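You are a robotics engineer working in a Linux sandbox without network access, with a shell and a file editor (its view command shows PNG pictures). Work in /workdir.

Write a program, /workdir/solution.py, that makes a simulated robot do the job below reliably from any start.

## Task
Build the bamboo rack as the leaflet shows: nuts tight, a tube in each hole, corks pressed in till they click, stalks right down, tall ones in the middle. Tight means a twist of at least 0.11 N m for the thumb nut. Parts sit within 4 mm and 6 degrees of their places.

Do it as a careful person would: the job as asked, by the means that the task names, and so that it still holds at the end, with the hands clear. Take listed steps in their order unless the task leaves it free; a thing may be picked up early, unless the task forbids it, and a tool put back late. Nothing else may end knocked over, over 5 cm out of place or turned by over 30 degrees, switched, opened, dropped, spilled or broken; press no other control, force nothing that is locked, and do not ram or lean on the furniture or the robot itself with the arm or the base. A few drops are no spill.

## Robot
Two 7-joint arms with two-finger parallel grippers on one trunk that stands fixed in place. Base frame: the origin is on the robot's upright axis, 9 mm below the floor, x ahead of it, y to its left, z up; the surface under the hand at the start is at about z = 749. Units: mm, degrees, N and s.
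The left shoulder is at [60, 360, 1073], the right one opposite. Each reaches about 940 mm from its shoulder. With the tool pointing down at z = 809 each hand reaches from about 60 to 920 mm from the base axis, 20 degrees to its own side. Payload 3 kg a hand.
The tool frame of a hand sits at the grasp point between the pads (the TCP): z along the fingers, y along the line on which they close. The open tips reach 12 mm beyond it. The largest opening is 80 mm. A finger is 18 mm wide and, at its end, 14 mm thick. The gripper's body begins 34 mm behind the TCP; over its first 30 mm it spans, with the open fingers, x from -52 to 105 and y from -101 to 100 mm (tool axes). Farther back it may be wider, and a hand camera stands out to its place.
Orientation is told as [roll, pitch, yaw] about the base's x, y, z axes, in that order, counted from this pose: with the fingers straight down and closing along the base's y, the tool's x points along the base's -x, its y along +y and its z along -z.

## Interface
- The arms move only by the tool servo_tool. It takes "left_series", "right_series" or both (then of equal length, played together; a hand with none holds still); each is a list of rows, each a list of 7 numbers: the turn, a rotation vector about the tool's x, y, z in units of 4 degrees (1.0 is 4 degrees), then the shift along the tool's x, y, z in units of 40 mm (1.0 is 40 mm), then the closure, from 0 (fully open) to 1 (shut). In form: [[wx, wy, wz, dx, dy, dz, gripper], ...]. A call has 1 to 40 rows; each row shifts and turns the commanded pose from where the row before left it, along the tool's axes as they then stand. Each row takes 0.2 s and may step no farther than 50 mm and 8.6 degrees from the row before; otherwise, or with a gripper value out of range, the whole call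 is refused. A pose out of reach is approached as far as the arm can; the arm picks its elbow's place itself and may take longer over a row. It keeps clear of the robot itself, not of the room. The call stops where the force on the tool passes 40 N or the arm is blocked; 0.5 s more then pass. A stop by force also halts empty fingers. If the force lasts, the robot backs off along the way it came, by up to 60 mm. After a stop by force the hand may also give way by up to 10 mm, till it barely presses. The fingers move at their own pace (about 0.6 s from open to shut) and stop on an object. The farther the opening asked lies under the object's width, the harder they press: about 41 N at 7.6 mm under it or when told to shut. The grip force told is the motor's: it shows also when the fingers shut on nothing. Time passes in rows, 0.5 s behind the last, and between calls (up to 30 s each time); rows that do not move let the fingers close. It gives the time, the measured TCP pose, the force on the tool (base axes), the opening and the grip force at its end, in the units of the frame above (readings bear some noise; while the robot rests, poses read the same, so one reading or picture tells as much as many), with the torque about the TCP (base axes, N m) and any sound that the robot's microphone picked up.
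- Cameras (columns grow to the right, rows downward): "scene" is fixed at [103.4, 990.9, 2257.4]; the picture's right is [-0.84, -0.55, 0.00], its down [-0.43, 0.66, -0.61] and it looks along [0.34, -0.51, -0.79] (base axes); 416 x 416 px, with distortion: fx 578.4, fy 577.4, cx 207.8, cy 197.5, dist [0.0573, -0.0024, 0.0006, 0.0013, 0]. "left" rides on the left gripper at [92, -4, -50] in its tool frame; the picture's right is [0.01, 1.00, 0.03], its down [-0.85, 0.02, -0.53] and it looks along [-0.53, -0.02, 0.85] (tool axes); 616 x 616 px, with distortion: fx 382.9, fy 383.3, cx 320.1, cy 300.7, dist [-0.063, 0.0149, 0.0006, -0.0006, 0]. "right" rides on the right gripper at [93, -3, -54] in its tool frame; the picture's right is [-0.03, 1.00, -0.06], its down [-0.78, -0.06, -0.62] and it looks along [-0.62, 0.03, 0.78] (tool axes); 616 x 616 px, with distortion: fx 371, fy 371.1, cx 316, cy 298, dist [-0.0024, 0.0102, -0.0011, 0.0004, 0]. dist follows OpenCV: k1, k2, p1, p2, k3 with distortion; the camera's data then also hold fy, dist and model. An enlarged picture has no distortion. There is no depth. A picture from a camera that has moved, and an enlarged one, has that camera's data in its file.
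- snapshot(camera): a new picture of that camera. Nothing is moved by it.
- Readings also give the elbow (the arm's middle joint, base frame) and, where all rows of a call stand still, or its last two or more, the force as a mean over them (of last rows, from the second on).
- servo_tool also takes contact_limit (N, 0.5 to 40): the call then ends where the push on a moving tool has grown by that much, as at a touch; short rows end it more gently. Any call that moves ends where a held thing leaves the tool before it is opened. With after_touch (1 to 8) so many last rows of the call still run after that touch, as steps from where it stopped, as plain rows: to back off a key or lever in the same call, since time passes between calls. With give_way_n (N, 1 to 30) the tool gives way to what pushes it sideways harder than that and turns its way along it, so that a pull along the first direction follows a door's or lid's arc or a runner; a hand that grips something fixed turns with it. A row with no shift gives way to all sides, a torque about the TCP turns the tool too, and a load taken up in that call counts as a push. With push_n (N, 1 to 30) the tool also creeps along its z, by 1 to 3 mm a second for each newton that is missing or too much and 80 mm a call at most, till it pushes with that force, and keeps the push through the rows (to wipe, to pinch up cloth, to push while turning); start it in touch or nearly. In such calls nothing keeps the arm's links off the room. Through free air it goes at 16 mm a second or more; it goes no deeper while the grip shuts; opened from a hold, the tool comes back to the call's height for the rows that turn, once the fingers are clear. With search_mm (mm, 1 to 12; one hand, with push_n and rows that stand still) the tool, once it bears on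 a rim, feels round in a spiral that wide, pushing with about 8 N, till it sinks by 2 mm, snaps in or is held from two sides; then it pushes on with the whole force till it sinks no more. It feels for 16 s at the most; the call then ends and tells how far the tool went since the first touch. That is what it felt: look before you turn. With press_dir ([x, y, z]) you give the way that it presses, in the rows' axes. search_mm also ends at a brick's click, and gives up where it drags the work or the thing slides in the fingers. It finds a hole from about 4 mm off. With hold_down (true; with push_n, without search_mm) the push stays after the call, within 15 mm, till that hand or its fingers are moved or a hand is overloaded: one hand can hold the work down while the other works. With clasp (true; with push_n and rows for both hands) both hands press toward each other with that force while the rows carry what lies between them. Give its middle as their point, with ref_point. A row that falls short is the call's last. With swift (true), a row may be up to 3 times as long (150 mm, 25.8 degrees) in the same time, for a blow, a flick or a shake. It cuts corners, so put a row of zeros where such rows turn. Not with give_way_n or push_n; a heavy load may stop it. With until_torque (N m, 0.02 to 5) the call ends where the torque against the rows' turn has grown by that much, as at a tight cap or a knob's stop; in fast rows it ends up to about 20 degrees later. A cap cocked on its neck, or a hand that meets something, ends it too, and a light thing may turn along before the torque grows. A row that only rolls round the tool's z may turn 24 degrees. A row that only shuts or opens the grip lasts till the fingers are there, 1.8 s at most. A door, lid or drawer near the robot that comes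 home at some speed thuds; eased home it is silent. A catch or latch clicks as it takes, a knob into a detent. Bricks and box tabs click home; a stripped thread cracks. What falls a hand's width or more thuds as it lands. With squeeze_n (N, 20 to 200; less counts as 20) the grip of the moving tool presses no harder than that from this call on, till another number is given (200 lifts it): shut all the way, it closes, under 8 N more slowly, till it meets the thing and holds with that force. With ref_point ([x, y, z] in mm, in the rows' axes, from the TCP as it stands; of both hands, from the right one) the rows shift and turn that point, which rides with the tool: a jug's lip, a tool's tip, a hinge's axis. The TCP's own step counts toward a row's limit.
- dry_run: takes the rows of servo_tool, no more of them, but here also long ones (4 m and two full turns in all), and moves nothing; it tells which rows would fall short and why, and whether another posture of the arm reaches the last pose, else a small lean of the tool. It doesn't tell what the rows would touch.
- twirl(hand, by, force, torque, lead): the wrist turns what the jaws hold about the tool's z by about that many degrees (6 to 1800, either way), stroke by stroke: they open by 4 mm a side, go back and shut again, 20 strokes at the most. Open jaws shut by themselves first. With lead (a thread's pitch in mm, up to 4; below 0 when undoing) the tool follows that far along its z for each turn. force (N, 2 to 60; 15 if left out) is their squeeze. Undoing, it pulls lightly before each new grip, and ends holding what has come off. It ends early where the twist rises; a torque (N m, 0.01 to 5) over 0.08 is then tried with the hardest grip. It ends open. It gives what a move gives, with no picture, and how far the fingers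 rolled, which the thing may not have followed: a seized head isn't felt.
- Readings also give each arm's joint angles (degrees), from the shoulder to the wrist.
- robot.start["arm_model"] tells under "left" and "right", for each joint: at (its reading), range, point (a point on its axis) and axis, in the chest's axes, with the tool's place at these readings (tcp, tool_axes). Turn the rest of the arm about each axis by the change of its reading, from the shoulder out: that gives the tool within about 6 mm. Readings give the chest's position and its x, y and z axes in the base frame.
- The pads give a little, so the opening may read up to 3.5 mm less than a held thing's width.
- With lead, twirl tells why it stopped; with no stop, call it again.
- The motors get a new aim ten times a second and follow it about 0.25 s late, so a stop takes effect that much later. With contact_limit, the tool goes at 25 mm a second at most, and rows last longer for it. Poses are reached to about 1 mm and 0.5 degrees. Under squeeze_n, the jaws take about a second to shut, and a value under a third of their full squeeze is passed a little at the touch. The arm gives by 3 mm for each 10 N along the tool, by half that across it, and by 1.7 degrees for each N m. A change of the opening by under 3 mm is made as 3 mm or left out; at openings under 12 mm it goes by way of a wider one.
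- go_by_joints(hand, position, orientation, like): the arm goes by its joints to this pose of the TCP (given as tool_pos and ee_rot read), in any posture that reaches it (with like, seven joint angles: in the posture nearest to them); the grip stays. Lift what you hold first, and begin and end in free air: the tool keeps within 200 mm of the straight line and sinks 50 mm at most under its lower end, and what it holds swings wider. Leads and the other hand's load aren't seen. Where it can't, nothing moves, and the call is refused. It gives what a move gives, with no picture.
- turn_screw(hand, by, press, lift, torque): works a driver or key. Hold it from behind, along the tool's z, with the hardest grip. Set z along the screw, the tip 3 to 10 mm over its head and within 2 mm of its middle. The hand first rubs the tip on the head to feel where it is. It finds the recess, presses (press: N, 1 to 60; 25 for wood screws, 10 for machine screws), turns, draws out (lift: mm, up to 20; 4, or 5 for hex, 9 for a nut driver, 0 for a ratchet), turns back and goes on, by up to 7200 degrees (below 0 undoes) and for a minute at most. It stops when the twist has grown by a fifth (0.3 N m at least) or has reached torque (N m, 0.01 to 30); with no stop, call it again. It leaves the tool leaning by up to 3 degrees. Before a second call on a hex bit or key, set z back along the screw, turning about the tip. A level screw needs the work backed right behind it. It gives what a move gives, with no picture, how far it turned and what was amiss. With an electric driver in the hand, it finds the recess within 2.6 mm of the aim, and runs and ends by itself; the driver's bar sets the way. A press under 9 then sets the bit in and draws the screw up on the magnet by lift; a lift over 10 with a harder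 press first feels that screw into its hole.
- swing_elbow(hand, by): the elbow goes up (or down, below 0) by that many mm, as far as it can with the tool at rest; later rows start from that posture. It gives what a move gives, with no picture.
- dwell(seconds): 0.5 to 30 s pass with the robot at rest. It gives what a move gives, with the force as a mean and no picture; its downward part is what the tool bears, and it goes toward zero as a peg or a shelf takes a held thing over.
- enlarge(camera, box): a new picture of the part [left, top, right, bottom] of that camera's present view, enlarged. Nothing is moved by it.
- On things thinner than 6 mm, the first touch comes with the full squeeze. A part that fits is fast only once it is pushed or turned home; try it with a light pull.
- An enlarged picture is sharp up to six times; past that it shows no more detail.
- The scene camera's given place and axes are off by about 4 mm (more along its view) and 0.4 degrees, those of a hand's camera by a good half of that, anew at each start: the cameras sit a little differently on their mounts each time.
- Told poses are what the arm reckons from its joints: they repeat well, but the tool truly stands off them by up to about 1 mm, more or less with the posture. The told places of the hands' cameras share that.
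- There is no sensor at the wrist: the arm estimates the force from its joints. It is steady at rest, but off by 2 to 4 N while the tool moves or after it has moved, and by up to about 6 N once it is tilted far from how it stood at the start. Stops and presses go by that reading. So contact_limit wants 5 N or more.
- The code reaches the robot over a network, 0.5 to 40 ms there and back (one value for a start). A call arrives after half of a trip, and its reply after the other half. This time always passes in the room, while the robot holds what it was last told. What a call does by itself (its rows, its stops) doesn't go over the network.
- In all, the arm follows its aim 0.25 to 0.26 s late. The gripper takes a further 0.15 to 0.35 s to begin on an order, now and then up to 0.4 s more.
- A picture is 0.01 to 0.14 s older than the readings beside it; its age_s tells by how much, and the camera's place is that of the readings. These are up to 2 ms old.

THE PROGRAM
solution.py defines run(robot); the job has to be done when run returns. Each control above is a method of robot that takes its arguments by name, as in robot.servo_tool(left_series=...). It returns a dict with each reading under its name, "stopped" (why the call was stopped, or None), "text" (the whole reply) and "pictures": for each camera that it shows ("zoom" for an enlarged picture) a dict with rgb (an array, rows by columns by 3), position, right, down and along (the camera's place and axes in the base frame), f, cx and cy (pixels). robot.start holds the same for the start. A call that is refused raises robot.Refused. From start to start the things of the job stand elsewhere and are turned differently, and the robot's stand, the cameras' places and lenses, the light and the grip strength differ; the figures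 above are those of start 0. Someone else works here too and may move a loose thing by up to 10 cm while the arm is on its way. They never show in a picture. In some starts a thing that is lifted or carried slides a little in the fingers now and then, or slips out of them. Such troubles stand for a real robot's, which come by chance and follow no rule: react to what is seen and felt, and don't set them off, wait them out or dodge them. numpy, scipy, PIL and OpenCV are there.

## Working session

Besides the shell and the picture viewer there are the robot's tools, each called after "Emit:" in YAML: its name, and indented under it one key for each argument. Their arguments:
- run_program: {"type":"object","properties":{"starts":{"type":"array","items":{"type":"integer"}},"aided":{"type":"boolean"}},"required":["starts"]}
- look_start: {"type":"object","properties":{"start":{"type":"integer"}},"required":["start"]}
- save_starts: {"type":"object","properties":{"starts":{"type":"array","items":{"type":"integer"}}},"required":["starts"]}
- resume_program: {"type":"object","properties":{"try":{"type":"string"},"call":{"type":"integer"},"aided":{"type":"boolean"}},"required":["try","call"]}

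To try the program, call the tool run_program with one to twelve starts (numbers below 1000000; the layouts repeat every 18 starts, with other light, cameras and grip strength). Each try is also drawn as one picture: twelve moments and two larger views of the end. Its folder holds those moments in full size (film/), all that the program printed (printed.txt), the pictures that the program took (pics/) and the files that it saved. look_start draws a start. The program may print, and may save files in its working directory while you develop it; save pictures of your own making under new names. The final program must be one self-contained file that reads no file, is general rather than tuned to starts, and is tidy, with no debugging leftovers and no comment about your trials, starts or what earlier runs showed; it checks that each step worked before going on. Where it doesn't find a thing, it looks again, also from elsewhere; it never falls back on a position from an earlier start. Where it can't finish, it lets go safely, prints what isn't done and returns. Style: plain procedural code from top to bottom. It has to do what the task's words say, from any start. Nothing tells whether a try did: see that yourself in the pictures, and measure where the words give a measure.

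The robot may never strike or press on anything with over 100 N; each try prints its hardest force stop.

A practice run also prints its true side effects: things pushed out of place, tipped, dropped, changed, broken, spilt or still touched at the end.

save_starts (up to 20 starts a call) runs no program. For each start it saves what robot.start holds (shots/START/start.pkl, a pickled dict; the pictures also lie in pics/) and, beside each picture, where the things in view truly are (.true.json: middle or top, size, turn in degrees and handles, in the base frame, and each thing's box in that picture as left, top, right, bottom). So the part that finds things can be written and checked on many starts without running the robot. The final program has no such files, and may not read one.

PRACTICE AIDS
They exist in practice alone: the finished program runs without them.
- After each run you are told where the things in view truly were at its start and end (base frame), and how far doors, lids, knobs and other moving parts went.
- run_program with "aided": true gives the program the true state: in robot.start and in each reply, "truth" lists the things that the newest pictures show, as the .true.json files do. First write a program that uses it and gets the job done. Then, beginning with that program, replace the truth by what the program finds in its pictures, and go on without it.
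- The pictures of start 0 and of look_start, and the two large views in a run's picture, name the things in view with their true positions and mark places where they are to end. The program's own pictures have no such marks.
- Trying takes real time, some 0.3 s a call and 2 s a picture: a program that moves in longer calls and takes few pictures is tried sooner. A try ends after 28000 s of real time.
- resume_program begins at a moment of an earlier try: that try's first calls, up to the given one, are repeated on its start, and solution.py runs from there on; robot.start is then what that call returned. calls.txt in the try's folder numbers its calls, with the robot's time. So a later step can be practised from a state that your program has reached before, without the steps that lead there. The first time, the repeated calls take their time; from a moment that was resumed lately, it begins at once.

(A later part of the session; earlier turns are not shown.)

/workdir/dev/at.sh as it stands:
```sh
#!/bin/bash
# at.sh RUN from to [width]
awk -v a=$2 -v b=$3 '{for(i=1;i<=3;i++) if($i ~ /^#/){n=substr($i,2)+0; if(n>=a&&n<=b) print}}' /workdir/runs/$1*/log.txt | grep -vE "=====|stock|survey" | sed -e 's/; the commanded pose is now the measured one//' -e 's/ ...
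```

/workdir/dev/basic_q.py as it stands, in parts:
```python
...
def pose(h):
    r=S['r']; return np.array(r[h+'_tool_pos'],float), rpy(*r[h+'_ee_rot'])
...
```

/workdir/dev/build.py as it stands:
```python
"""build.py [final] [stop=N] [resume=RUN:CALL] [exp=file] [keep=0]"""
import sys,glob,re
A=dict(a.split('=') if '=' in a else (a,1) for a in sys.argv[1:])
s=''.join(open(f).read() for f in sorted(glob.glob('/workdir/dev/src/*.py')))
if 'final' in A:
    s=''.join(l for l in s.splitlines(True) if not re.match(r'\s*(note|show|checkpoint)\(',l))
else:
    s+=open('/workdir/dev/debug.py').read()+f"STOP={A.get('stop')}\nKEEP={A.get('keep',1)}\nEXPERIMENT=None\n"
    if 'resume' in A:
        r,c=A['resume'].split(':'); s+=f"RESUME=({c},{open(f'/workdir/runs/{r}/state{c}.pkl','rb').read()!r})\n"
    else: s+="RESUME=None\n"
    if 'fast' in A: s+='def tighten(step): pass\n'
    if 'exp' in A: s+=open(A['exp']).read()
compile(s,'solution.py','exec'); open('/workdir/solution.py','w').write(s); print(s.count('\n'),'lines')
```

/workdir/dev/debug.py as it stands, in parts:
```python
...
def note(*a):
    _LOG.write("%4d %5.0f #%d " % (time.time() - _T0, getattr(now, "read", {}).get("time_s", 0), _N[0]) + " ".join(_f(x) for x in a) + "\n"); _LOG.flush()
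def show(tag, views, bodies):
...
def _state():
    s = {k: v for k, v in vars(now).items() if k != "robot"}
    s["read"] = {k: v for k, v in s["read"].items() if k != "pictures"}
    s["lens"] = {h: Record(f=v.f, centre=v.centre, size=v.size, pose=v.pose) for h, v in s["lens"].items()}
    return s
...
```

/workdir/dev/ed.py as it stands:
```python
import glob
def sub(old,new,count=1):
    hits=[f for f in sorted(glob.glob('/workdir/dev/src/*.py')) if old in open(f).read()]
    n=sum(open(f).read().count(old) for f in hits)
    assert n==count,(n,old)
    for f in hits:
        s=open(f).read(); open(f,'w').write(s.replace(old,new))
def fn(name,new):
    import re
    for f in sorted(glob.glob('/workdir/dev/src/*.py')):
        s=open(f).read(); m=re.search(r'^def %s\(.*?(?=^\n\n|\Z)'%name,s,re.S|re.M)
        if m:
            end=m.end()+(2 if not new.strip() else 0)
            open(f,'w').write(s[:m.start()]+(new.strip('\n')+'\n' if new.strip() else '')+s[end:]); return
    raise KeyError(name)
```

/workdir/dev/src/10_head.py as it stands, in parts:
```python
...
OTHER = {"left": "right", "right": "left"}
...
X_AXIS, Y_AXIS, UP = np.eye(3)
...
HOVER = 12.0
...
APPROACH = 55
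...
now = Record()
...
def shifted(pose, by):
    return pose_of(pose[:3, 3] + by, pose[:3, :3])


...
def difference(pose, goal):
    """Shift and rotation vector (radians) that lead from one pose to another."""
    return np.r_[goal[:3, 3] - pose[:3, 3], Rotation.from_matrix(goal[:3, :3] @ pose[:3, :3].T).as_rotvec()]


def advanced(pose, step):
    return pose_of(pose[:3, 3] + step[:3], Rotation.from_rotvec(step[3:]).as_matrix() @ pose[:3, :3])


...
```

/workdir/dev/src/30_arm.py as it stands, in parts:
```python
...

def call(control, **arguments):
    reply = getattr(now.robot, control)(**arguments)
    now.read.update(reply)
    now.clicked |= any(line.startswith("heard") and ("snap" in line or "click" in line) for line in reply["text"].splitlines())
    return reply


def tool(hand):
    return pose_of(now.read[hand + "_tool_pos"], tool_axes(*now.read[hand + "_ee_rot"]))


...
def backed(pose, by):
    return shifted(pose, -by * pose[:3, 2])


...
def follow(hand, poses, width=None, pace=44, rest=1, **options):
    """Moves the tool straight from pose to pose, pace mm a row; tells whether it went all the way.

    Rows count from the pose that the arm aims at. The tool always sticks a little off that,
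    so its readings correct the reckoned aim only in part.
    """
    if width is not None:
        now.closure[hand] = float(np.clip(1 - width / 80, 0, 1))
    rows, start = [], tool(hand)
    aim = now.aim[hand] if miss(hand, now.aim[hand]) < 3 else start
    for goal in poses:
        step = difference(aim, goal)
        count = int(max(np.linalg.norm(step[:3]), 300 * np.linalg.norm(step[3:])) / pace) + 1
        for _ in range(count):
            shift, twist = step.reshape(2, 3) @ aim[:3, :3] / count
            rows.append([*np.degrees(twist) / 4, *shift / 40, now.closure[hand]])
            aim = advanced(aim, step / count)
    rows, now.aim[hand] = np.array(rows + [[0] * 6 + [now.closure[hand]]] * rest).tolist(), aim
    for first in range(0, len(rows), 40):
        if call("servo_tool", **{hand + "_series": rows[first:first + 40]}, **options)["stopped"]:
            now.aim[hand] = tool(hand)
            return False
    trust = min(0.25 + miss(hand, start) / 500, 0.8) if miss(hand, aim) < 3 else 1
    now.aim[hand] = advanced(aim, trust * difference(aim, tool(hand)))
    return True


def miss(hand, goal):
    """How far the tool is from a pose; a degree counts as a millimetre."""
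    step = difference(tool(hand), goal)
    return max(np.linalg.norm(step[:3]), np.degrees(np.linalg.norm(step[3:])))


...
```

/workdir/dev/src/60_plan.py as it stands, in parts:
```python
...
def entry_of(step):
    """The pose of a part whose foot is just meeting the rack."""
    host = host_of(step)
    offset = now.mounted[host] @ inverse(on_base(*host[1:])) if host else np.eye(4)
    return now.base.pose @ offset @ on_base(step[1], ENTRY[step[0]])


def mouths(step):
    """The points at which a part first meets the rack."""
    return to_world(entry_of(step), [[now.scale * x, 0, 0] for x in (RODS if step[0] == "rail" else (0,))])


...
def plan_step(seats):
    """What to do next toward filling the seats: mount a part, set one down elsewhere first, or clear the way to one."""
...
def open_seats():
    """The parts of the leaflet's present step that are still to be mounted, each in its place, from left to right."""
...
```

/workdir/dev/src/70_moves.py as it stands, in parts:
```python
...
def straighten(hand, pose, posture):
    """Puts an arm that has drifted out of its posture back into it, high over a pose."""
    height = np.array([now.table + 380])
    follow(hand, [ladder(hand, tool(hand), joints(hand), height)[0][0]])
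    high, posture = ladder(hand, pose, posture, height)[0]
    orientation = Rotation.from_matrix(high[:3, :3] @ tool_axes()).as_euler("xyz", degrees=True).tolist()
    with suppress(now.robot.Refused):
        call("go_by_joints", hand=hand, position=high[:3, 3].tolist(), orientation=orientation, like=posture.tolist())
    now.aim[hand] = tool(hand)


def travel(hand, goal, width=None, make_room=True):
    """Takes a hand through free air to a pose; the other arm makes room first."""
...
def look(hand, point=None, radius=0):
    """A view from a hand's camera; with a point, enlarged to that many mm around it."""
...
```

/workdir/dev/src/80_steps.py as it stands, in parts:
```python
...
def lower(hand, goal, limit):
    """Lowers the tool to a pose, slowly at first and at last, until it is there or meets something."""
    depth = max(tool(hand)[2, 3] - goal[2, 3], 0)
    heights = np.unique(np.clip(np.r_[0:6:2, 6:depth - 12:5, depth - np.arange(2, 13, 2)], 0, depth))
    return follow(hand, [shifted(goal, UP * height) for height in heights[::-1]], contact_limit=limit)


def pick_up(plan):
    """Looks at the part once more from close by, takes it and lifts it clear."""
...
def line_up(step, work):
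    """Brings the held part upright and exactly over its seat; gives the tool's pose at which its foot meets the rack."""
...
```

```bash
cd /workdir; dev/at.sh 022_start24 304 416 200 | grep -v "pic \|watch"; grep -n "slipped\|left the tool" runs/022*/log.txt | cut -c1-400
```

```text
#304  r 14 [] -> [653.2 28.4 883.7] e[-1.1 -0.8 0.7] F[-0.5 -0.7 -1] w28.5 
#305  r 4 [] -> [654.2 29.3 876.6] e[-0.1 0.1 -0.2] F[-1.3 1.6 0.6] w28.5 
#307  l 13 [] -> [595.4 243.2 975.7] e[-0.6 -0.1 0.4] F[1.2 -0.2 -0.4] w42.2 
#308  l 4 [] -> [596.5 243.2 975.4] e[0.5 -0.1 0.1] F[0 0 0] w80.2 
#309 measured 0.52 [0.17 0.26 -0.08 0.36 0.02 -0] rack 0.54 [0.58 0.26 -0.38 -0.02] host 0.51 [0.26 0.04 -0.31]
#309 error [1.65 -2.34 -13.5 0.23 0.11 -0]
#310  r 2 [] -> [655.7 27.5 868.6] e[-0.2 0.5 -0.5] F[0.1 0 1] w28.5 
#311  r 10 [[CL 9]] -> [656.3 27.5 856] e[0.4 0.5 1.1] F[0.7 -1 2.9] w28.5 
#311 inserted [0.41 0.52 -0.07 0 -0 0]
#312  r 11 [[CL 14]] -> [657.8 28.3 855.4] e[1.5 0.8 8.1] F[0.1 0.1 16] w28.5 
#313  r 15 [[CL 21]] -> [657.5 28.3 852.2] e[1.2 0.8 7.2] F[-0.6 -1.4 26.2] w27.4 heard: snap
#314  r 2 [] -> [657.2 28.4 852.3] e[-0.3 0.1 0.1] F[0.7 -0.1 -0.7] w44.1 
#315  r 4 [] -> [655.1 26.6 892.4] e[-1.9 -1.4 -14.9] F[0.5 0.3 -0.5] w44.1 
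#317 in place [cork -75 99.4] 0.79 [0.36 0.74 0.35 -1.15 0.03 -0.01]
#317 plan cork right lean 0 [0 0 21.5] pick <[687.6 -311.9 760.3] z[0 0 -1] x180> 43.8 7.16 put <[638.5 -21.4 857.3] z[0 0 -1] x-150> 43.8 7.17 True
#318  r 10 [] -> [687.1 -312.4 817] e[-0.5 -0.5 1.7] F[0.3 2 0.5] w44.1 
#319  r 4 [] -> [688.1 -312.1 815] e[0.5 -0.2 -0.3] F[0.2 1.6 -0.2] w44.1 
#320 sighted cork 0.92 [0.4 -1 0.12 0 0 -0]
#321  r 2 [] -> [688.1 -312.5 794.8] e[0.1 0.4 -0.6] F[-0.2 -0.4 -0.4] w44.1 
#322  r 10 [[CL 8]] -> [688.5 -312.6 760.7] e[0.5 0.3 0.3] F[0.5 1.6 1] w44.1 
#323  r 2 [[squeeze_n 200]] -> [688.5 -312.5 760.6] e[0.4 0.3 0.1] F[0.4 1.5 1] w27.0 
#324  r 5 [] -> [688.4 -313.2 809] e[-0.1 -0.7 0.4] F[-1.4 -0.6 0] w27.0 
#325  r 12 [] -> [639.1 -22 883.5] e[0.6 -0.6 -0.5] F[-1.4 0.1 0.1] w27.0 
#326  r 4 [] -> [638.1 -21 877] e[-0.4 0.4 0.6] F[-0.4 0.5 0.1] w27.0 
#328 measured 0.43 [0.28 0 -0.76 0.51 -0.19 -0] rack 0.53 [-0.01 -0.1 0.05 -0.02] host 0.44 [-0.42 -0.83 -0.32]
#328 error [0.15 -0.56 -13.5 0.1 0.04 0]
#329  r 2 [] -> [637.9 -20.7 869.6] e[-0.4 0.9 0.1] F[-0.5 0.9 -0.3] w27.0 
#330  r 10 [[CL 9]] -> [638.4 -21 860.6] e[0.1 0.6 5.4] F[-0.2 -0.6 0.1] w27.0 st 10: CONTACT
#330 inserted [0.13 0.6 4.15 -0 -0 -0]
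#331  r 24 [] -> [638.4 -20.9 859] e[0 0.1 0.1] F[-1.6 -0.5 -1] w27.0 
#332  r 5 [[CL 9]] -> [638.8 -21.8 856.1] e[0.5 -0.2 0.9] F[-0.9 1.2 2.7] w27.0 
#332 inserted [0.53 -0.2 -0.35 -0 -0 -0]
#333  r 12 [[CL 14]] -> [639.6 -20.9 855.8] e[0.8 0.9 8.4] F[-1.8 0.3 15.2] w27.0 
#334  r 15 [[CL 21]] -> [640.2 -20.1 854.9] e[1.4 1.7 9.8] F[-3.7 -1.3 33.1] w27.0 heard: snap
#335  r 2 [] -> [640.7 -19.4 856.3] e[0.5 0.7 1.4] F[-0.5 0 0.7] w44.1 heard: pop
#336  r 4 [] -> [637.9 -22 893.3] e[-2.4 -2.3 -18] F[0.1 1.3 -0.3] w44.1 
#338 in place [cork -25 99.4] 0.8 [1.43 1.17 1.55 -1 0.44 -0.01]
#338 plan cork right lean 0 [0 0 21.5] pick <[738.9 -226.6 760.6] z[0 0 -1] x-170> 43.8 7.69 put <[621.3 -69.5 857.4] z[0 0 -1] x-150> 43.8 6.83 True
#339  r 7 [] -> [738.8 -226.5 864.7] e[-0.1 0.1 -0.9] F[-0.8 1 -0.4] w44.1 
#340  r 4 [] -> [738.4 -226.5 815] e[-0.5 0.1 -0.6] F[-0.2 0.4 0.6] w44.1 
#341 sighted cork 0.88 [0.65 -0.8 0.09 0 0 -0]
#342  r 2 [] -> [739.7 -227.5 795.9] e[0.1 -0.1 0.2] F[-0.2 0.3 1.3] w44.1 
#343  r 10 [[CL 8]] -> [739.8 -226.9 761.6] e[0.2 0.5 0.9] F[-1 1 0.6] w44.1 
#344  r 2 [[squeeze_n 200]] -> [739.8 -228.1 761.4] e[0.2 -0.9 0.4] F[-1.7 0.9 0.3] w27.7 
#345  r 5 [] -> [739.8 -228.4 810] e[0 -0.3 0.6] F[-1.9 1.1 -1.5] w27.7 
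#346  r 9 [] -> [621.6 -69.9 885.3] e[0.3 -0.4 0.3] F[-0.1 1.4 0.6] w27.7 
#347  r 4 [] -> [620.9 -68.9 876.6] e[-0.4 0.6 0.1] F[0.1 -0.2 0.1] w27.7 
#349 measured 0.46 [0.24 0.19 -0.73 0.47 -0.17 -0] rack 0.53 [-0.05 -0.55 0.21 -0.02] host 0.44 [0.32 -0.08 -0.35]
#349 error [0.53 -0.85 -12.4 0.25 0.11 0]
#350  r 2 [] -> [621 -69.6 870.2] e[-0.5 0.2 -0] F[0.3 1.4 0.5] w27.7 
#351  r 10 [[CL 9]] -> [621.7 -69 856.9] e[0.2 0.8 1] F[-0.2 0.1 3.2] w27.0 
#351 inserted [0.22 0.85 -0.21 0 -0 0]
#352  r 11 [[CL 14]] -> [623.2 -68.9 855.7] e[1.5 0.1 7.5] F[-0.8 -0.9 0.6] w27.0 heard: snap | st 11: CONTACT
#353  r 2 [] -> [623.1 -68.8 855.7] e[-0.1 0.1 0] F[0.4 -0.2 -0.2] w44.1 
#354  r 4 [] -> [622.9 -69.2 911.1] e[-0.2 0 0.4] F[0.2 0.4 -1.4] w44.1 
#356 in place [cork 25 99.4] 0.82 [0.88 0.05 -0.03 -0.43 -0.49 0.01]
#356 plan cork right lean 0 [0 0 21.5] pick <[745.2 -463.4 760.1] z[0 0 -1] x-140> 43.8 8.34 put <[604.1 -118.1 857.6] z[0 0 -1] x-160> 43.8 6.52 True
#357  r 16 [] -> [744 -463.6 989.6] e[-1.2 -0.2 -0.5] F[0.6 0.4 -0.4] w44.1 
#358  r 8 [] -> [745.1 -463.9 814.8] e[-0.1 -0.5 -0.3] F[0.6 1.5 0.1] w44.1 
#359 sighted cork 0.92 [-0.04 -0.41 0.17 0 0 0]
#360  r 2 [] -> [744.7 -464.1 795.7] e[-0.5 -0.3 0.4] F[-0.6 0.9 0.6] w44.1 
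#361  r 10 [[CL 8]] -> [745.3 -463.9 759.6] e[0.1 -0.1 -0.7] F[1.2 0.4 0.1] w44.1 
#362  r 2 [[squeeze_n 200]] -> [745.4 -463.8 759.7] e[0.2 0.1 -0.4] F[1.3 0.4 0] w28.9 
#363  r 5 [] -> [745 -463.4 807.3] e[-0.4 0.4 -0.4] F[0.3 0.4 0.2] w28.9 
#364  r 19 [] -> [604.6 -117.2 1006.7] e[0.5 0.9 -0.6] F[0.4 0.1 -0.8] w28.9 
#365  r 7 [] -> [604.2 -117.8 876.5] e[0.1 0.3 -0.3] F[-0.8 1.3 1.4] w28.9 
#367 measured 0.4 [0.38 0.23 -0.46 0.36 -0.06 -0] rack 0.54 [-0.02 -0.01 0.08 -0] host 0.45 [0.26 -0.06 -0.58]
#367 error [0.09 -0.61 -14.1 0.32 0.18 0]
#368  r 2 [] -> [604.5 -118.8 867.9] e[0.1 -0.3 -0.5] F[0.2 0.7 -0.1] w28.9 
#369  r 10 [[CL 9]] -> [604.6 -117.9 860] e[0.2 0.6 6] F[-0.3 0 0.3] w28.9 st 8: CONTACT
#369 inserted [0.25 0.62 4.83 0 -0 -0]
#370  r 24 [] -> [605.7 -118.2 859.8] e[1.1 -0.3 1.5] F[-0.4 -0.4 3.5] w28.9 
#371  r 6 [[CL 9]] -> [606.1 -118.3 859.7] e[1.7 0.2 5.7] F[-0.2 -0.7 11.7] w28.9 
#371 inserted [1.75 0.22 4.53 0 -0.01 -0]
#372  r 24 [] -> [606.1 -118.2 859.1] e[0 0.1 1.1] F[-1.3 0.8 15.3] w28.9 
#373  r 6 [[CL 9]] -> [604.9 -117.7 858.9] e[0.5 0.8 4.9] F[-0.6 1.9 21.4] w28.9 
#373 inserted [0.55 0.82 3.73 0 -0.01 -0]
#374  r 4 [] -> [602 -120.1 863.1] e[-2.4 -1.6 -11.3] F[0 -0.1 -0.8] w28.9 
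#374 SETBACK the cork would not go in
#375  r 1 [] -> [604.2 -118.4 874.2] e[0.1 0.1 -0.2] F[-0.7 0.6 0.5] w28.9 
#376  r 4 [] -> [604.2 -118.5 874.1] e[0.1 -0 -0.3] F[-0.7 0.6 0.6] w28.9 
#379  l 10 [] -> [380.9 10.4 1059.4] e[-0 0.8 -0.9] F[-1.4 0.1 -1.2] w80.2 
#380  l 4 [] -> [381.1 9.5 1060.3] e[0.2 -0.1 -0] F[-1.9 0 -0.9] w80.2 
#381 measured 0.27 [0.24 0.49 -1.38 -0.27 -2.81 -0.04] rack 0.5 [-0.15 -0.34 0.12 0.01] host 0.33 [0.46 -0.48 -0.68]
#381 error [-0.74 -0.96 -12.4 -1.31 2.37 0]
#382  r 3 [] -> [603.9 -118.6 873.1] e[-0.4 0.4 -0.7] F[0 1.4 0.4] w28.9 
#384  l 9 [] -> [546.4 95.5 975.4] e[0.4 -0.3 0.7] F[-1.6 0.1 -0.1] w80.2 
#385  l 4 [] -> [546.2 95.5 975] e[0.2 -0.3 0.3] F[0 0 -0.5] w80.2 
#387  l 8 [] -> [698.7 46.7 1017.4] e[0.5 0.3 -0.5] F[1.4 0.5 0.3] w80.2 
#388  l 4 [] -> [697.5 46.4 1017.4] e[-0.7 -0 -0.5] F[2.5 1 0.9] w80.2 
#389 measured 0.29 [0.36 -0.18 0.01 -0.37 -0.3 -0.02] rack 0.54 [0.35 0.05 -0.26 -0.19] host 0.37 [0.47 -0.7 -0.58]
#389 error [0.29 -0.3 -11.9 -0.42 0.05 0]
#390  r 2 [] -> [605.1 -118.3 867.9] e[0.3 0.4 0.3] F[-1.3 1.2 0.1] w28.9 
#391  r 10 [[CL 9]] -> [605.5 -118.2 859.1] e[0.7 0.5 5.2] F[-0.3 0.7 0.9] w28.9 st 10: CONTACT
#391 inserted [0.69 0.46 3.96 0 -0.01 -0]
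#392  r 24 [] -> [606 -117.9 859.1] e[0.5 0.3 1.7] F[-0.8 1 3.4] w28.9 
#393  r 6 [[CL 9]] -> [606.5 -118.3 859.2] e[1.7 0.4 5.3] F[-0.6 1 0.2] w28.9 st 6: CONTACT
#393 inserted [1.69 0.36 4.06 0 -0.01 -0]
#394  r 24 [] -> [607.7 -118.7 859.5] e[1.2 -0.4 2] F[-1.3 -1 5.7] w28.9 
#395  r 6 [[CL 9]] -> [607 -119 859.2] e[2.2 -0.3 5.3] F[-0.8 -0.9 12.5] w28.9 
#395 inserted [2.19 -0.34 4.06 -0 -0.01 -0]
#396  r 4 [] -> [603.4 -118.4 867.5] e[-1.4 0.3 -6.1] F[-1.5 0.5 -0.8] w28.9 
#396 SETBACK the cork would not go in
#397  r 1 [] -> [604.2 -117.5 873.3] e[-0.1 0.5 -0.3] F[-1.6 -0.7 -0.8] w28.9 
#398  r 4 [] -> [604.2 -117.6 873.3] e[-0.1 0.4 -0.3] F[-1.6 -0.5 -0.8] w28.9 
#400  l 5 [] -> [603.7 102.5 974.1] e[0.2 -1 -0.4] F[-0.4 -0.1 0.6] w80.2 
#401  l 4 [] -> [602.5 104.2 975.1] e[-1 0.7 0.6] F[1.5 -0.8 0.8] w80.2 
#403  l 11 [] -> [380.5 10.1 1060.3] e[-0.6 0.6 0.1] F[-0.9 0.4 0.2] w80.2 
#404  l 4 [] -> [381.1 9.3 1060.5] e[-0 -0.2 0.3] F[0.2 0.8 1] w80.2 
#405 measured 0.46 [-0.21 0.35 -0.26 0.46 0.53 0.02] rack 0.48 [0.05 -0.33 0.08 0.13] host 0.37 [-0.69 -0.52 -0.31]
#405 error [-1.07 -1.62 -11.5 0.79 -0.49 -0]
#406  r 2 [] -> [602.4 -119.4 868.3] e[-0.6 0.1 0.6] F[-1.3 1.5 0] w28.9 
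#407  r 10 [[CL 9]] -> [602.5 -118.7 859.3] e[-0.5 0.8 5.3] F[-1.2 0.4 -0.4] w28.9 st 10: CONTACT
#407 inserted [-0.47 0.78 4.06 -0 0 0]
#408  r 24 [] -> [602.6 -118.3 859.2] e[0.1 0.4 1.6] F[-1.6 0.3 4] w28.9 
#409  r 6 [[CL 9]] -> [603.9 -118.8 858.9] e[0.9 0.7 4.9] F[-2.3 1 11.1] w28.9 
#409 inserted [0.93 0.68 3.66 0 0 0]
#410  r 24 [] -> [605.1 -118.9 857.3] e[1.2 -0.1 0.1] F[-1.1 0.1 11.9] w28.9 
#411  r 5 [[CL 9]] -> [603.8 -119.3 855.6] e[0.8 0.2 1.6] F[-1.2 0.2 15.9] w28.9 
#411 inserted [0.83 0.18 0.36 0.01 -0 0]
#412  r 11 [[CL 14]] -> [605.1 -118.1 854.2] e[1.3 1.2 7.3] F[-4.4 -0.8 25.9] w28.9 
#413  r 14 [[CL 21]] -> [605.7 -119.2 849.5] e[1.9 0.1 4.9] F[-2 1.3 2.6] w28.9 heard: snap | st 14: CONTACT
#414  r 2 [] -> [605.5 -119.2 848.6] e[-0.2 0 -0.9] F[0.5 0.3 1.3] w44.8 
#415  r 4 [] -> [607 -119.4 903.5] e[-0.5 -0.4 -0.1] F[-1.3 -0.2 -1.2] w44.8 
runs/022_start24/log.txt:57:       130 #63 . servo l 5 [] -> [587.2 226.5 830.9] e[0.2 0.5 0.3] F[1.3 0.2 -0.2] w0.0 stopped in row 5 (left hand): the held thing left the tool; the commanded pose is now the measured one
runs/022_start24/log.txt:58: 136   130 #63 SETBACK the sleeve slipped out
runs/022_start29/log.txt:524:       767 #422 . servo r 40 [] -> [879.3 -446.7 984.3] e[201.3 -459.1 -73.5] F[0.7 0.2 -1.5] w0.0 heard: thud | stopped in row 8 (right hand): the held thing left the tool; the commanded pose is now the measured one
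runs/022_start29/log.txt:525:1000   767 #422 SETBACK the tall stalk slipped out
```

```bash
cd /workdir/dev; cat > /tmp/e.py <<'E'
from ed import *
fn('call','''
def call(control, **arguments):
    reply = getattr(now.robot, control)(**arguments)
    now.read.update(reply)
    sounds = " ".join(line for line in reply["text"].splitlines() if line.startswith("heard"))
    now.clicked = (now.clicked or "snap" in sounds or "click" in sounds) and "pop" not in sounds
    if "hand" in arguments:
        now.aim[arguments["hand"]] = tool(arguments["hand"])
    return reply
''')
sub('''    rows, start = [], tool(hand)
    aim = now.aim[hand] if miss(hand, now.aim[hand]) < 3 else start
''','''    rows, start, aim = [], tool(hand), now.aim[hand]
''')
sub('''    trust = min(0.25 + miss(hand, start) / 500, 0.8) if miss(hand, aim) < 3 else 1
    now.aim[hand] = advanced(aim, trust * difference(aim, tool(hand)))
''','''    if np.linalg.norm(now.read[hand + "_contact_force"]) < 2.5 or miss(hand, start) > 25 and not options:
        trust = min(0.25 + miss(hand, start) / 500, 0.8) if miss(hand, aim) < 3 else 1
        now.aim[hand] = advanced(aim, trust * difference(aim, tool(hand)))
''')
sub('''like=posture.tolist())
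    now.aim[hand] = tool(hand)
''','''like=posture.tolist())
''')
sub('''    return follow(hand, [shifted(goal, UP * height) for height in heights[::-1]], contact_limit=limit)
''','''    if not follow(hand, [shifted(goal, UP * height) for height in heights[::-1]], contact_limit=limit):
        now.aim[hand] = shifted(goal, UP * (tool(hand)[2, 3] - goal[2, 3]))
''')
E
python3 /tmp/e.py 2>&1 || (cp /tmp/e.py ./_e.py; python3 _e.py)
cat > x1.py <<'E'
def EXPERIMENT():
    plan=plan_step(open_seats()); pick_up(plan); put=plan.put
    hand, step = now.held.hand, put.body.step
    depth = entry_of(step)[2, 3] - put.body.pose[2, 3]
    now.held.tries += 1
    travel(hand, shifted(put.pose, UP * (depth + HOVER)))
    home = shifted(line_up(step, [put.pose, backed(put.pose, APPROACH)]), -UP * depth)
    pickle.dump((home,step,_state()),open('exp.pkl','wb')); note('SAVED')
    rng=np.random.default_rng(1); out=[]
    for k in range(45):
        off=np.r_[rng.normal(0,0.8,2),0]
        follow(hand,[shifted(now.aim[hand],UP*(home[2,3]+7-now.aim[hand][2,3])),shifted(home,off+UP*7)],pace=6,rest=0)
        a=difference(home,tool(hand))[:3]
        if k%5==0:
            show('tap',[look(OTHER[hand],mouths(step)[0],30)],[])
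        follow(hand,[shifted(home,off+UP*1.5)],pace=2,rest=0)
        b=difference(home,tool(hand))[:3]
        if k%5==0:
            show('tap',[look(OTHER[hand],mouths(step)[0],30)],[])
        note('TAP',off[:2],a,b,now.read[hand+'_contact_force'])
E
python3 build.py fast resume=022_start24:292 exp=x1.py
```

```text
Traceback (most recent call last):
  File "/tmp/e.py", line 1, in <module>
    from ed import *
ModuleNotFoundError: No module named 'ed'
1895 lines
```

Emit:
resume_program:
  try: "022_start24"
  call: 292

```text
start 24: the program ran to its end; ended at 672 s after 126 calls; force stops 0; side effects: ps cork3 is still touched; picture: runs/023_start24/film.png
truly, at the start (base frame, mm): rack base middle [717.0, -61.0, 778.0], turned 21.0 degrees; brass sleeve middle [600.0, 94.0, 756.0], turned 40.0 degrees; brass sleeve middle [586.0, 225.0, 764.0], turned 32.0 degrees; tube rail middle [701.0, 250.0, 754.0], turned -96.0 degrees; glass tube middle [868.0, 381.0, 781.0], turned -170.0 degrees; glass tube middle [794.0, 271.0, 789.0], turned -88.0 degrees; glass tube middle [832.0, 210.0, 789.0], turned 162.0 degrees; glass tube middle [877.0, 99.0, 781.0], turned -38.0 degrees; short bamboo stalk middle [791.0, -225.0, 746.0], turned 160.0 degrees; tall bamboo stalk middle [772.0, -367.0, 847.0], turned 121.0 degrees; tall bamboo stalk middle [832.0, -501.0, 742.0], turned 94.0 degrees; short bamboo stalk middle [809.0, -313.0, 830.0], turned 71.0 degrees; thumb nut middle [623.0, -277.0, 746.0], turned -119.0 degrees; thumb nut middle [593.0, -348.0, 746.0], turned 128.0 degrees; cork middle [739.0, -227.0, 750.0], turned 42.0 degrees; cork middle [688.0, -312.0, 750.0], turned 155.0 degrees
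truly, at the end (base frame, mm): rack base middle [628.0, -45.0, 778.0], turned 71.0 degrees; brass sleeve middle [667.0, 65.0, 778.0], turned 38.0 degrees; brass sleeve middle [590.0, -154.0, 778.0], turned 97.0 degrees; tube rail middle [629.0, -45.0, 807.0], turned -109.0 degrees; glass tube middle [621.0, -69.0, 793.0], turned 120.0 degrees; glass tube middle [656.0, 29.0, 793.0], turned -149.0 degrees; glass tube middle [637.0, -21.0, 793.0], turned 112.0 degrees; glass tube middle [604.0, -118.0, 793.0], turned -10.0 degrees; short bamboo stalk middle [791.0, -225.0, 746.0], turned 160.0 degrees; tall bamboo stalk middle [772.0, -367.0, 847.0], turned 121.0 degrees; tall bamboo stalk middle [832.0, -501.0, 742.0], turned 94.0 degrees; short bamboo stalk middle [809.0, -313.0, 830.0], turned 71.0 degrees; thumb nut middle [589.0, -155.0, 824.0], turned -80.0 degrees; thumb nut middle [667.0, 65.0, 824.0], turned 167.0 degrees; cork middle [739.0, -227.0, 750.0], turned 42.0 degrees; cork middle [688.0, -312.0, 750.0], turned 155.0 degrees
```

```bash
cd /workdir; grep -E "TAP|SAVED|measured|error" runs/023_start24/log.txt | sed 's/^[^#]*//' | cut -c1-130; ls runs/023_start24/*tap.jpg | wc -l; python3 - <<'E'
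import cv2,glob,numpy as np
f=sorted(glob.glob('/workdir/runs/023_start24/*tap.jpg'))[:12]
im=[cv2.resize(cv2.imread(x),(330,330),interpolation=cv2.INTER_AREA) for x in f]
cv2.imwrite('/workdir/view/m.png',np.vstack([np.hstack(im[i:i+4]) for i in (0,4,8)]))
E
```

```text
#309 measured 0.61 [0.71 -0.44 -0.6 0.59 0.01 0] rack 0.55 [-0.13 -0.26 -0.19 -0.01] host 0.48 [0.11 -0.29 -0.19]
#309 error [0.44 -1.31 -13.8 0.33 0.41 0]
#310 SAVED
#314 TAP [0.28 0.66] [0.41 0.03 7.7] [0.71 0.03 1.8] [-0.4 0.2 -0.5]
#316 TAP [0.26 -1.04] [0.61 -1.07 6.3] [0.81 -1.17 1.6] [0.3 1.3 1.4]
#318 TAP [0.72 0.36] [0.51 -0.27 7] [0.51 0.33 1.6] [0.2 1.4 0.8]
#320 TAP [-0.43 0.46] [-0.19 -0.07 7.1] [-0.09 0.73 4] [-1.2 -0.5 3.6]
#322 TAP [0.29 0.24] [-0.29 0.83 6.9] [0.41 -0.27 1.7] [0 -0.1 1.2]
#326 TAP [0.02 0.44] [0.01 0.83 7.3] [0.81 1.53 4.1] [-1.3 0 5.7]
#328 TAP [-0.59 -0.13] [-0.39 0.13 6.6] [-0.19 0.93 4.1] [-0.9 0.4 3.9]
#330 TAP [-0.39 0.48] [-0.09 0.53 7] [-0.09 0.53 4] [-0.6 0.2 3.9]
#332 TAP [0.03 -0.23] [-0.39 -0.27 7.3] [0.11 -0.17 4] [-2 0.7 3.7]
#334 TAP [-0.63 -0.21] [-0.59 -0.27 7.1] [-0.39 0.33 4] [-0.8 1.7 4.5]
#338 TAP [0.01 -0.22] [-0.49 -0.07 7] [0.51 0.13 6.5] [-0.8 1.1 7.3]
#340 TAP [1.04 0.81] [0.71 0.93 7.2] [1.51 1.83 6.6] [-1.5 2.1 7.1]
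#342 TAP [-2.17 -1.51] [-2.39 -0.87 7.9] [-1.49 -0.47 6.8] [-1.9 0.6 8]
#344 TAP [-0.14 -0.34] [-0.29 -0.87 6.4] [0.21 0.13 6.4] [-2 0 7.1]
#346 TAP [0.17 0.17] [-0.09 0.03 7.4] [0.41 1.03 3] [0.3 -0.4 4.2]
#350 TAP [1.69 -0.89] [1.61 -0.37 6.5] [2.61 -0.07 6.1] [0.1 0 8.5]
#352 TAP [-0.3 1.63] [-0.69 1.63 7.4] [-0.09 2.93 6.9] [-1.1 1.7 7.3]
#354 TAP [0.52 0.53] [0.41 1.03 6.8] [1.11 0.93 4.1] [0.1 2 3.4]
#356 TAP [-0.41 -1.32] [-0.69 -0.67 7.5] [-0.19 -1.47 3.8] [-2.3 -0.7 4.8]
#358 TAP [0.13 0.09] [0.51 -0.17 7] [0.61 -0.17 3.3] [0.1 -0.7 3]
#362 TAP [-0.98 -0.55] [-0.69 -0.37 6.9] [-0.49 -0.27 1.9] [-1.2 0.3 1.1]
#364 TAP [-0.06 -0.76] [-0.79 -0.37 6.7] [-0.09 -1.47 1.7] [-0.1 1.2 0.6]
#366 TAP [-0.08 0.08] [-0.49 0.13 6.9] [-0.19 0.63 1.4] [0.1 0.4 -0.8]
#368 TAP [0.03 -0.41] [-0.19 0.03 6.7] [-0.19 -0.37 1.9] [0 0.6 0.5]
#370 TAP [0.47 0.71] [0.91 0.53 6.9] [1.31 1.03 4.1] [-1.6 0.1 2.6]
#374 TAP [0.26 -0.65] [0.01 -0.27 6.9] [0.41 -0.77 3.3] [-0.3 -0.3 2.7]
#376 TAP [0.59 -0.4] [1.01 -0.67 7.1] [1.41 -0.07 3.7] [-0.7 0.3 3.9]
#378 TAP [0.7 -0.86] [1.11 -0.87 7.7] [1.11 -0.67 3.2] [-1.4 -0.4 3.7]
#380 TAP [0.73 -0.02] [0.71 0.23 6.9] [1.31 0.53 3.5] [0.2 -0.6 3.2]
#382 TAP [-1 -0.25] [-0.69 -0.07 7.7] [-0.69 0.23 4.1] [-0.5 0.8 3.7]
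#386 TAP [0.04 0.22] [0.41 0.33 7] [-0.09 0.03 1.4] [-1.1 0.7 0.2]
#388 TAP [-0.79 -0.89] [-1.29 -0.97 7.2] [-0.79 -0.47 3.8] [-1.4 0.4 5.3]
#390 TAP [0.16 -0.37] [0.31 -0.07 6.6] [0.51 0.03 1.6] [-0.5 0.2 1.4]
#392 TAP [0.19 0.61] [0.31 0.83 6.7] [0.41 0.93 3.8] [1.4 0.4 3.6]
#394 TAP [-1.32 0.2] [-1.69 0.83 7.4] [-1.19 2.13 7.1] [-2.1 -0.3 7]
#398 TAP [0.98 -0.24] [0.71 0.03 7.1] [0.71 0.03 1.7] [-0.2 0 0.7]
#400 TAP [-0.65 0.6] [-0.19 0.83 6.6] [-0.39 1.13 4] [0.3 -0.5 3.4]
#402 TAP [0.2 0.72] [-0.59 1.03 7] [0.51 1.13 4.2] [0 1.2 3.3]
#404 TAP [-0.28 -1.19] [0.01 -1.07 6.9] [0.31 -0.87 3.9] [-0.9 0.9 3.2]
#406 TAP [-0.09 -0.36] [0.11 -0.27 7.2] [0.11 -0.27 1] [-0.7 0.8 -0.1]
#410 TAP [0.62 0.15] [0.91 0.13 7.2] [0.91 0.23 3.7] [0.1 -0.3 3.7]
#412 TAP [-1.3 -0.96] [-1.19 -0.87 6.8] [-0.59 -0.87 4.1] [-0.6 -0.8 3.5]
#414 TAP [0.71 0.54] [0.81 0.33 6.8] [0.81 1.03 3.8] [0.3 0.8 3.6]
#416 TAP [-0.51 -0] [-0.89 0.53 7.5] [-0.29 0.33 4] [-1 1 5.6]
#418 TAP [0.36 0.37] [-0.39 0.43 6.9] [0.81 1.13 4.1] [-1.3 0.7 2.7]
18
```

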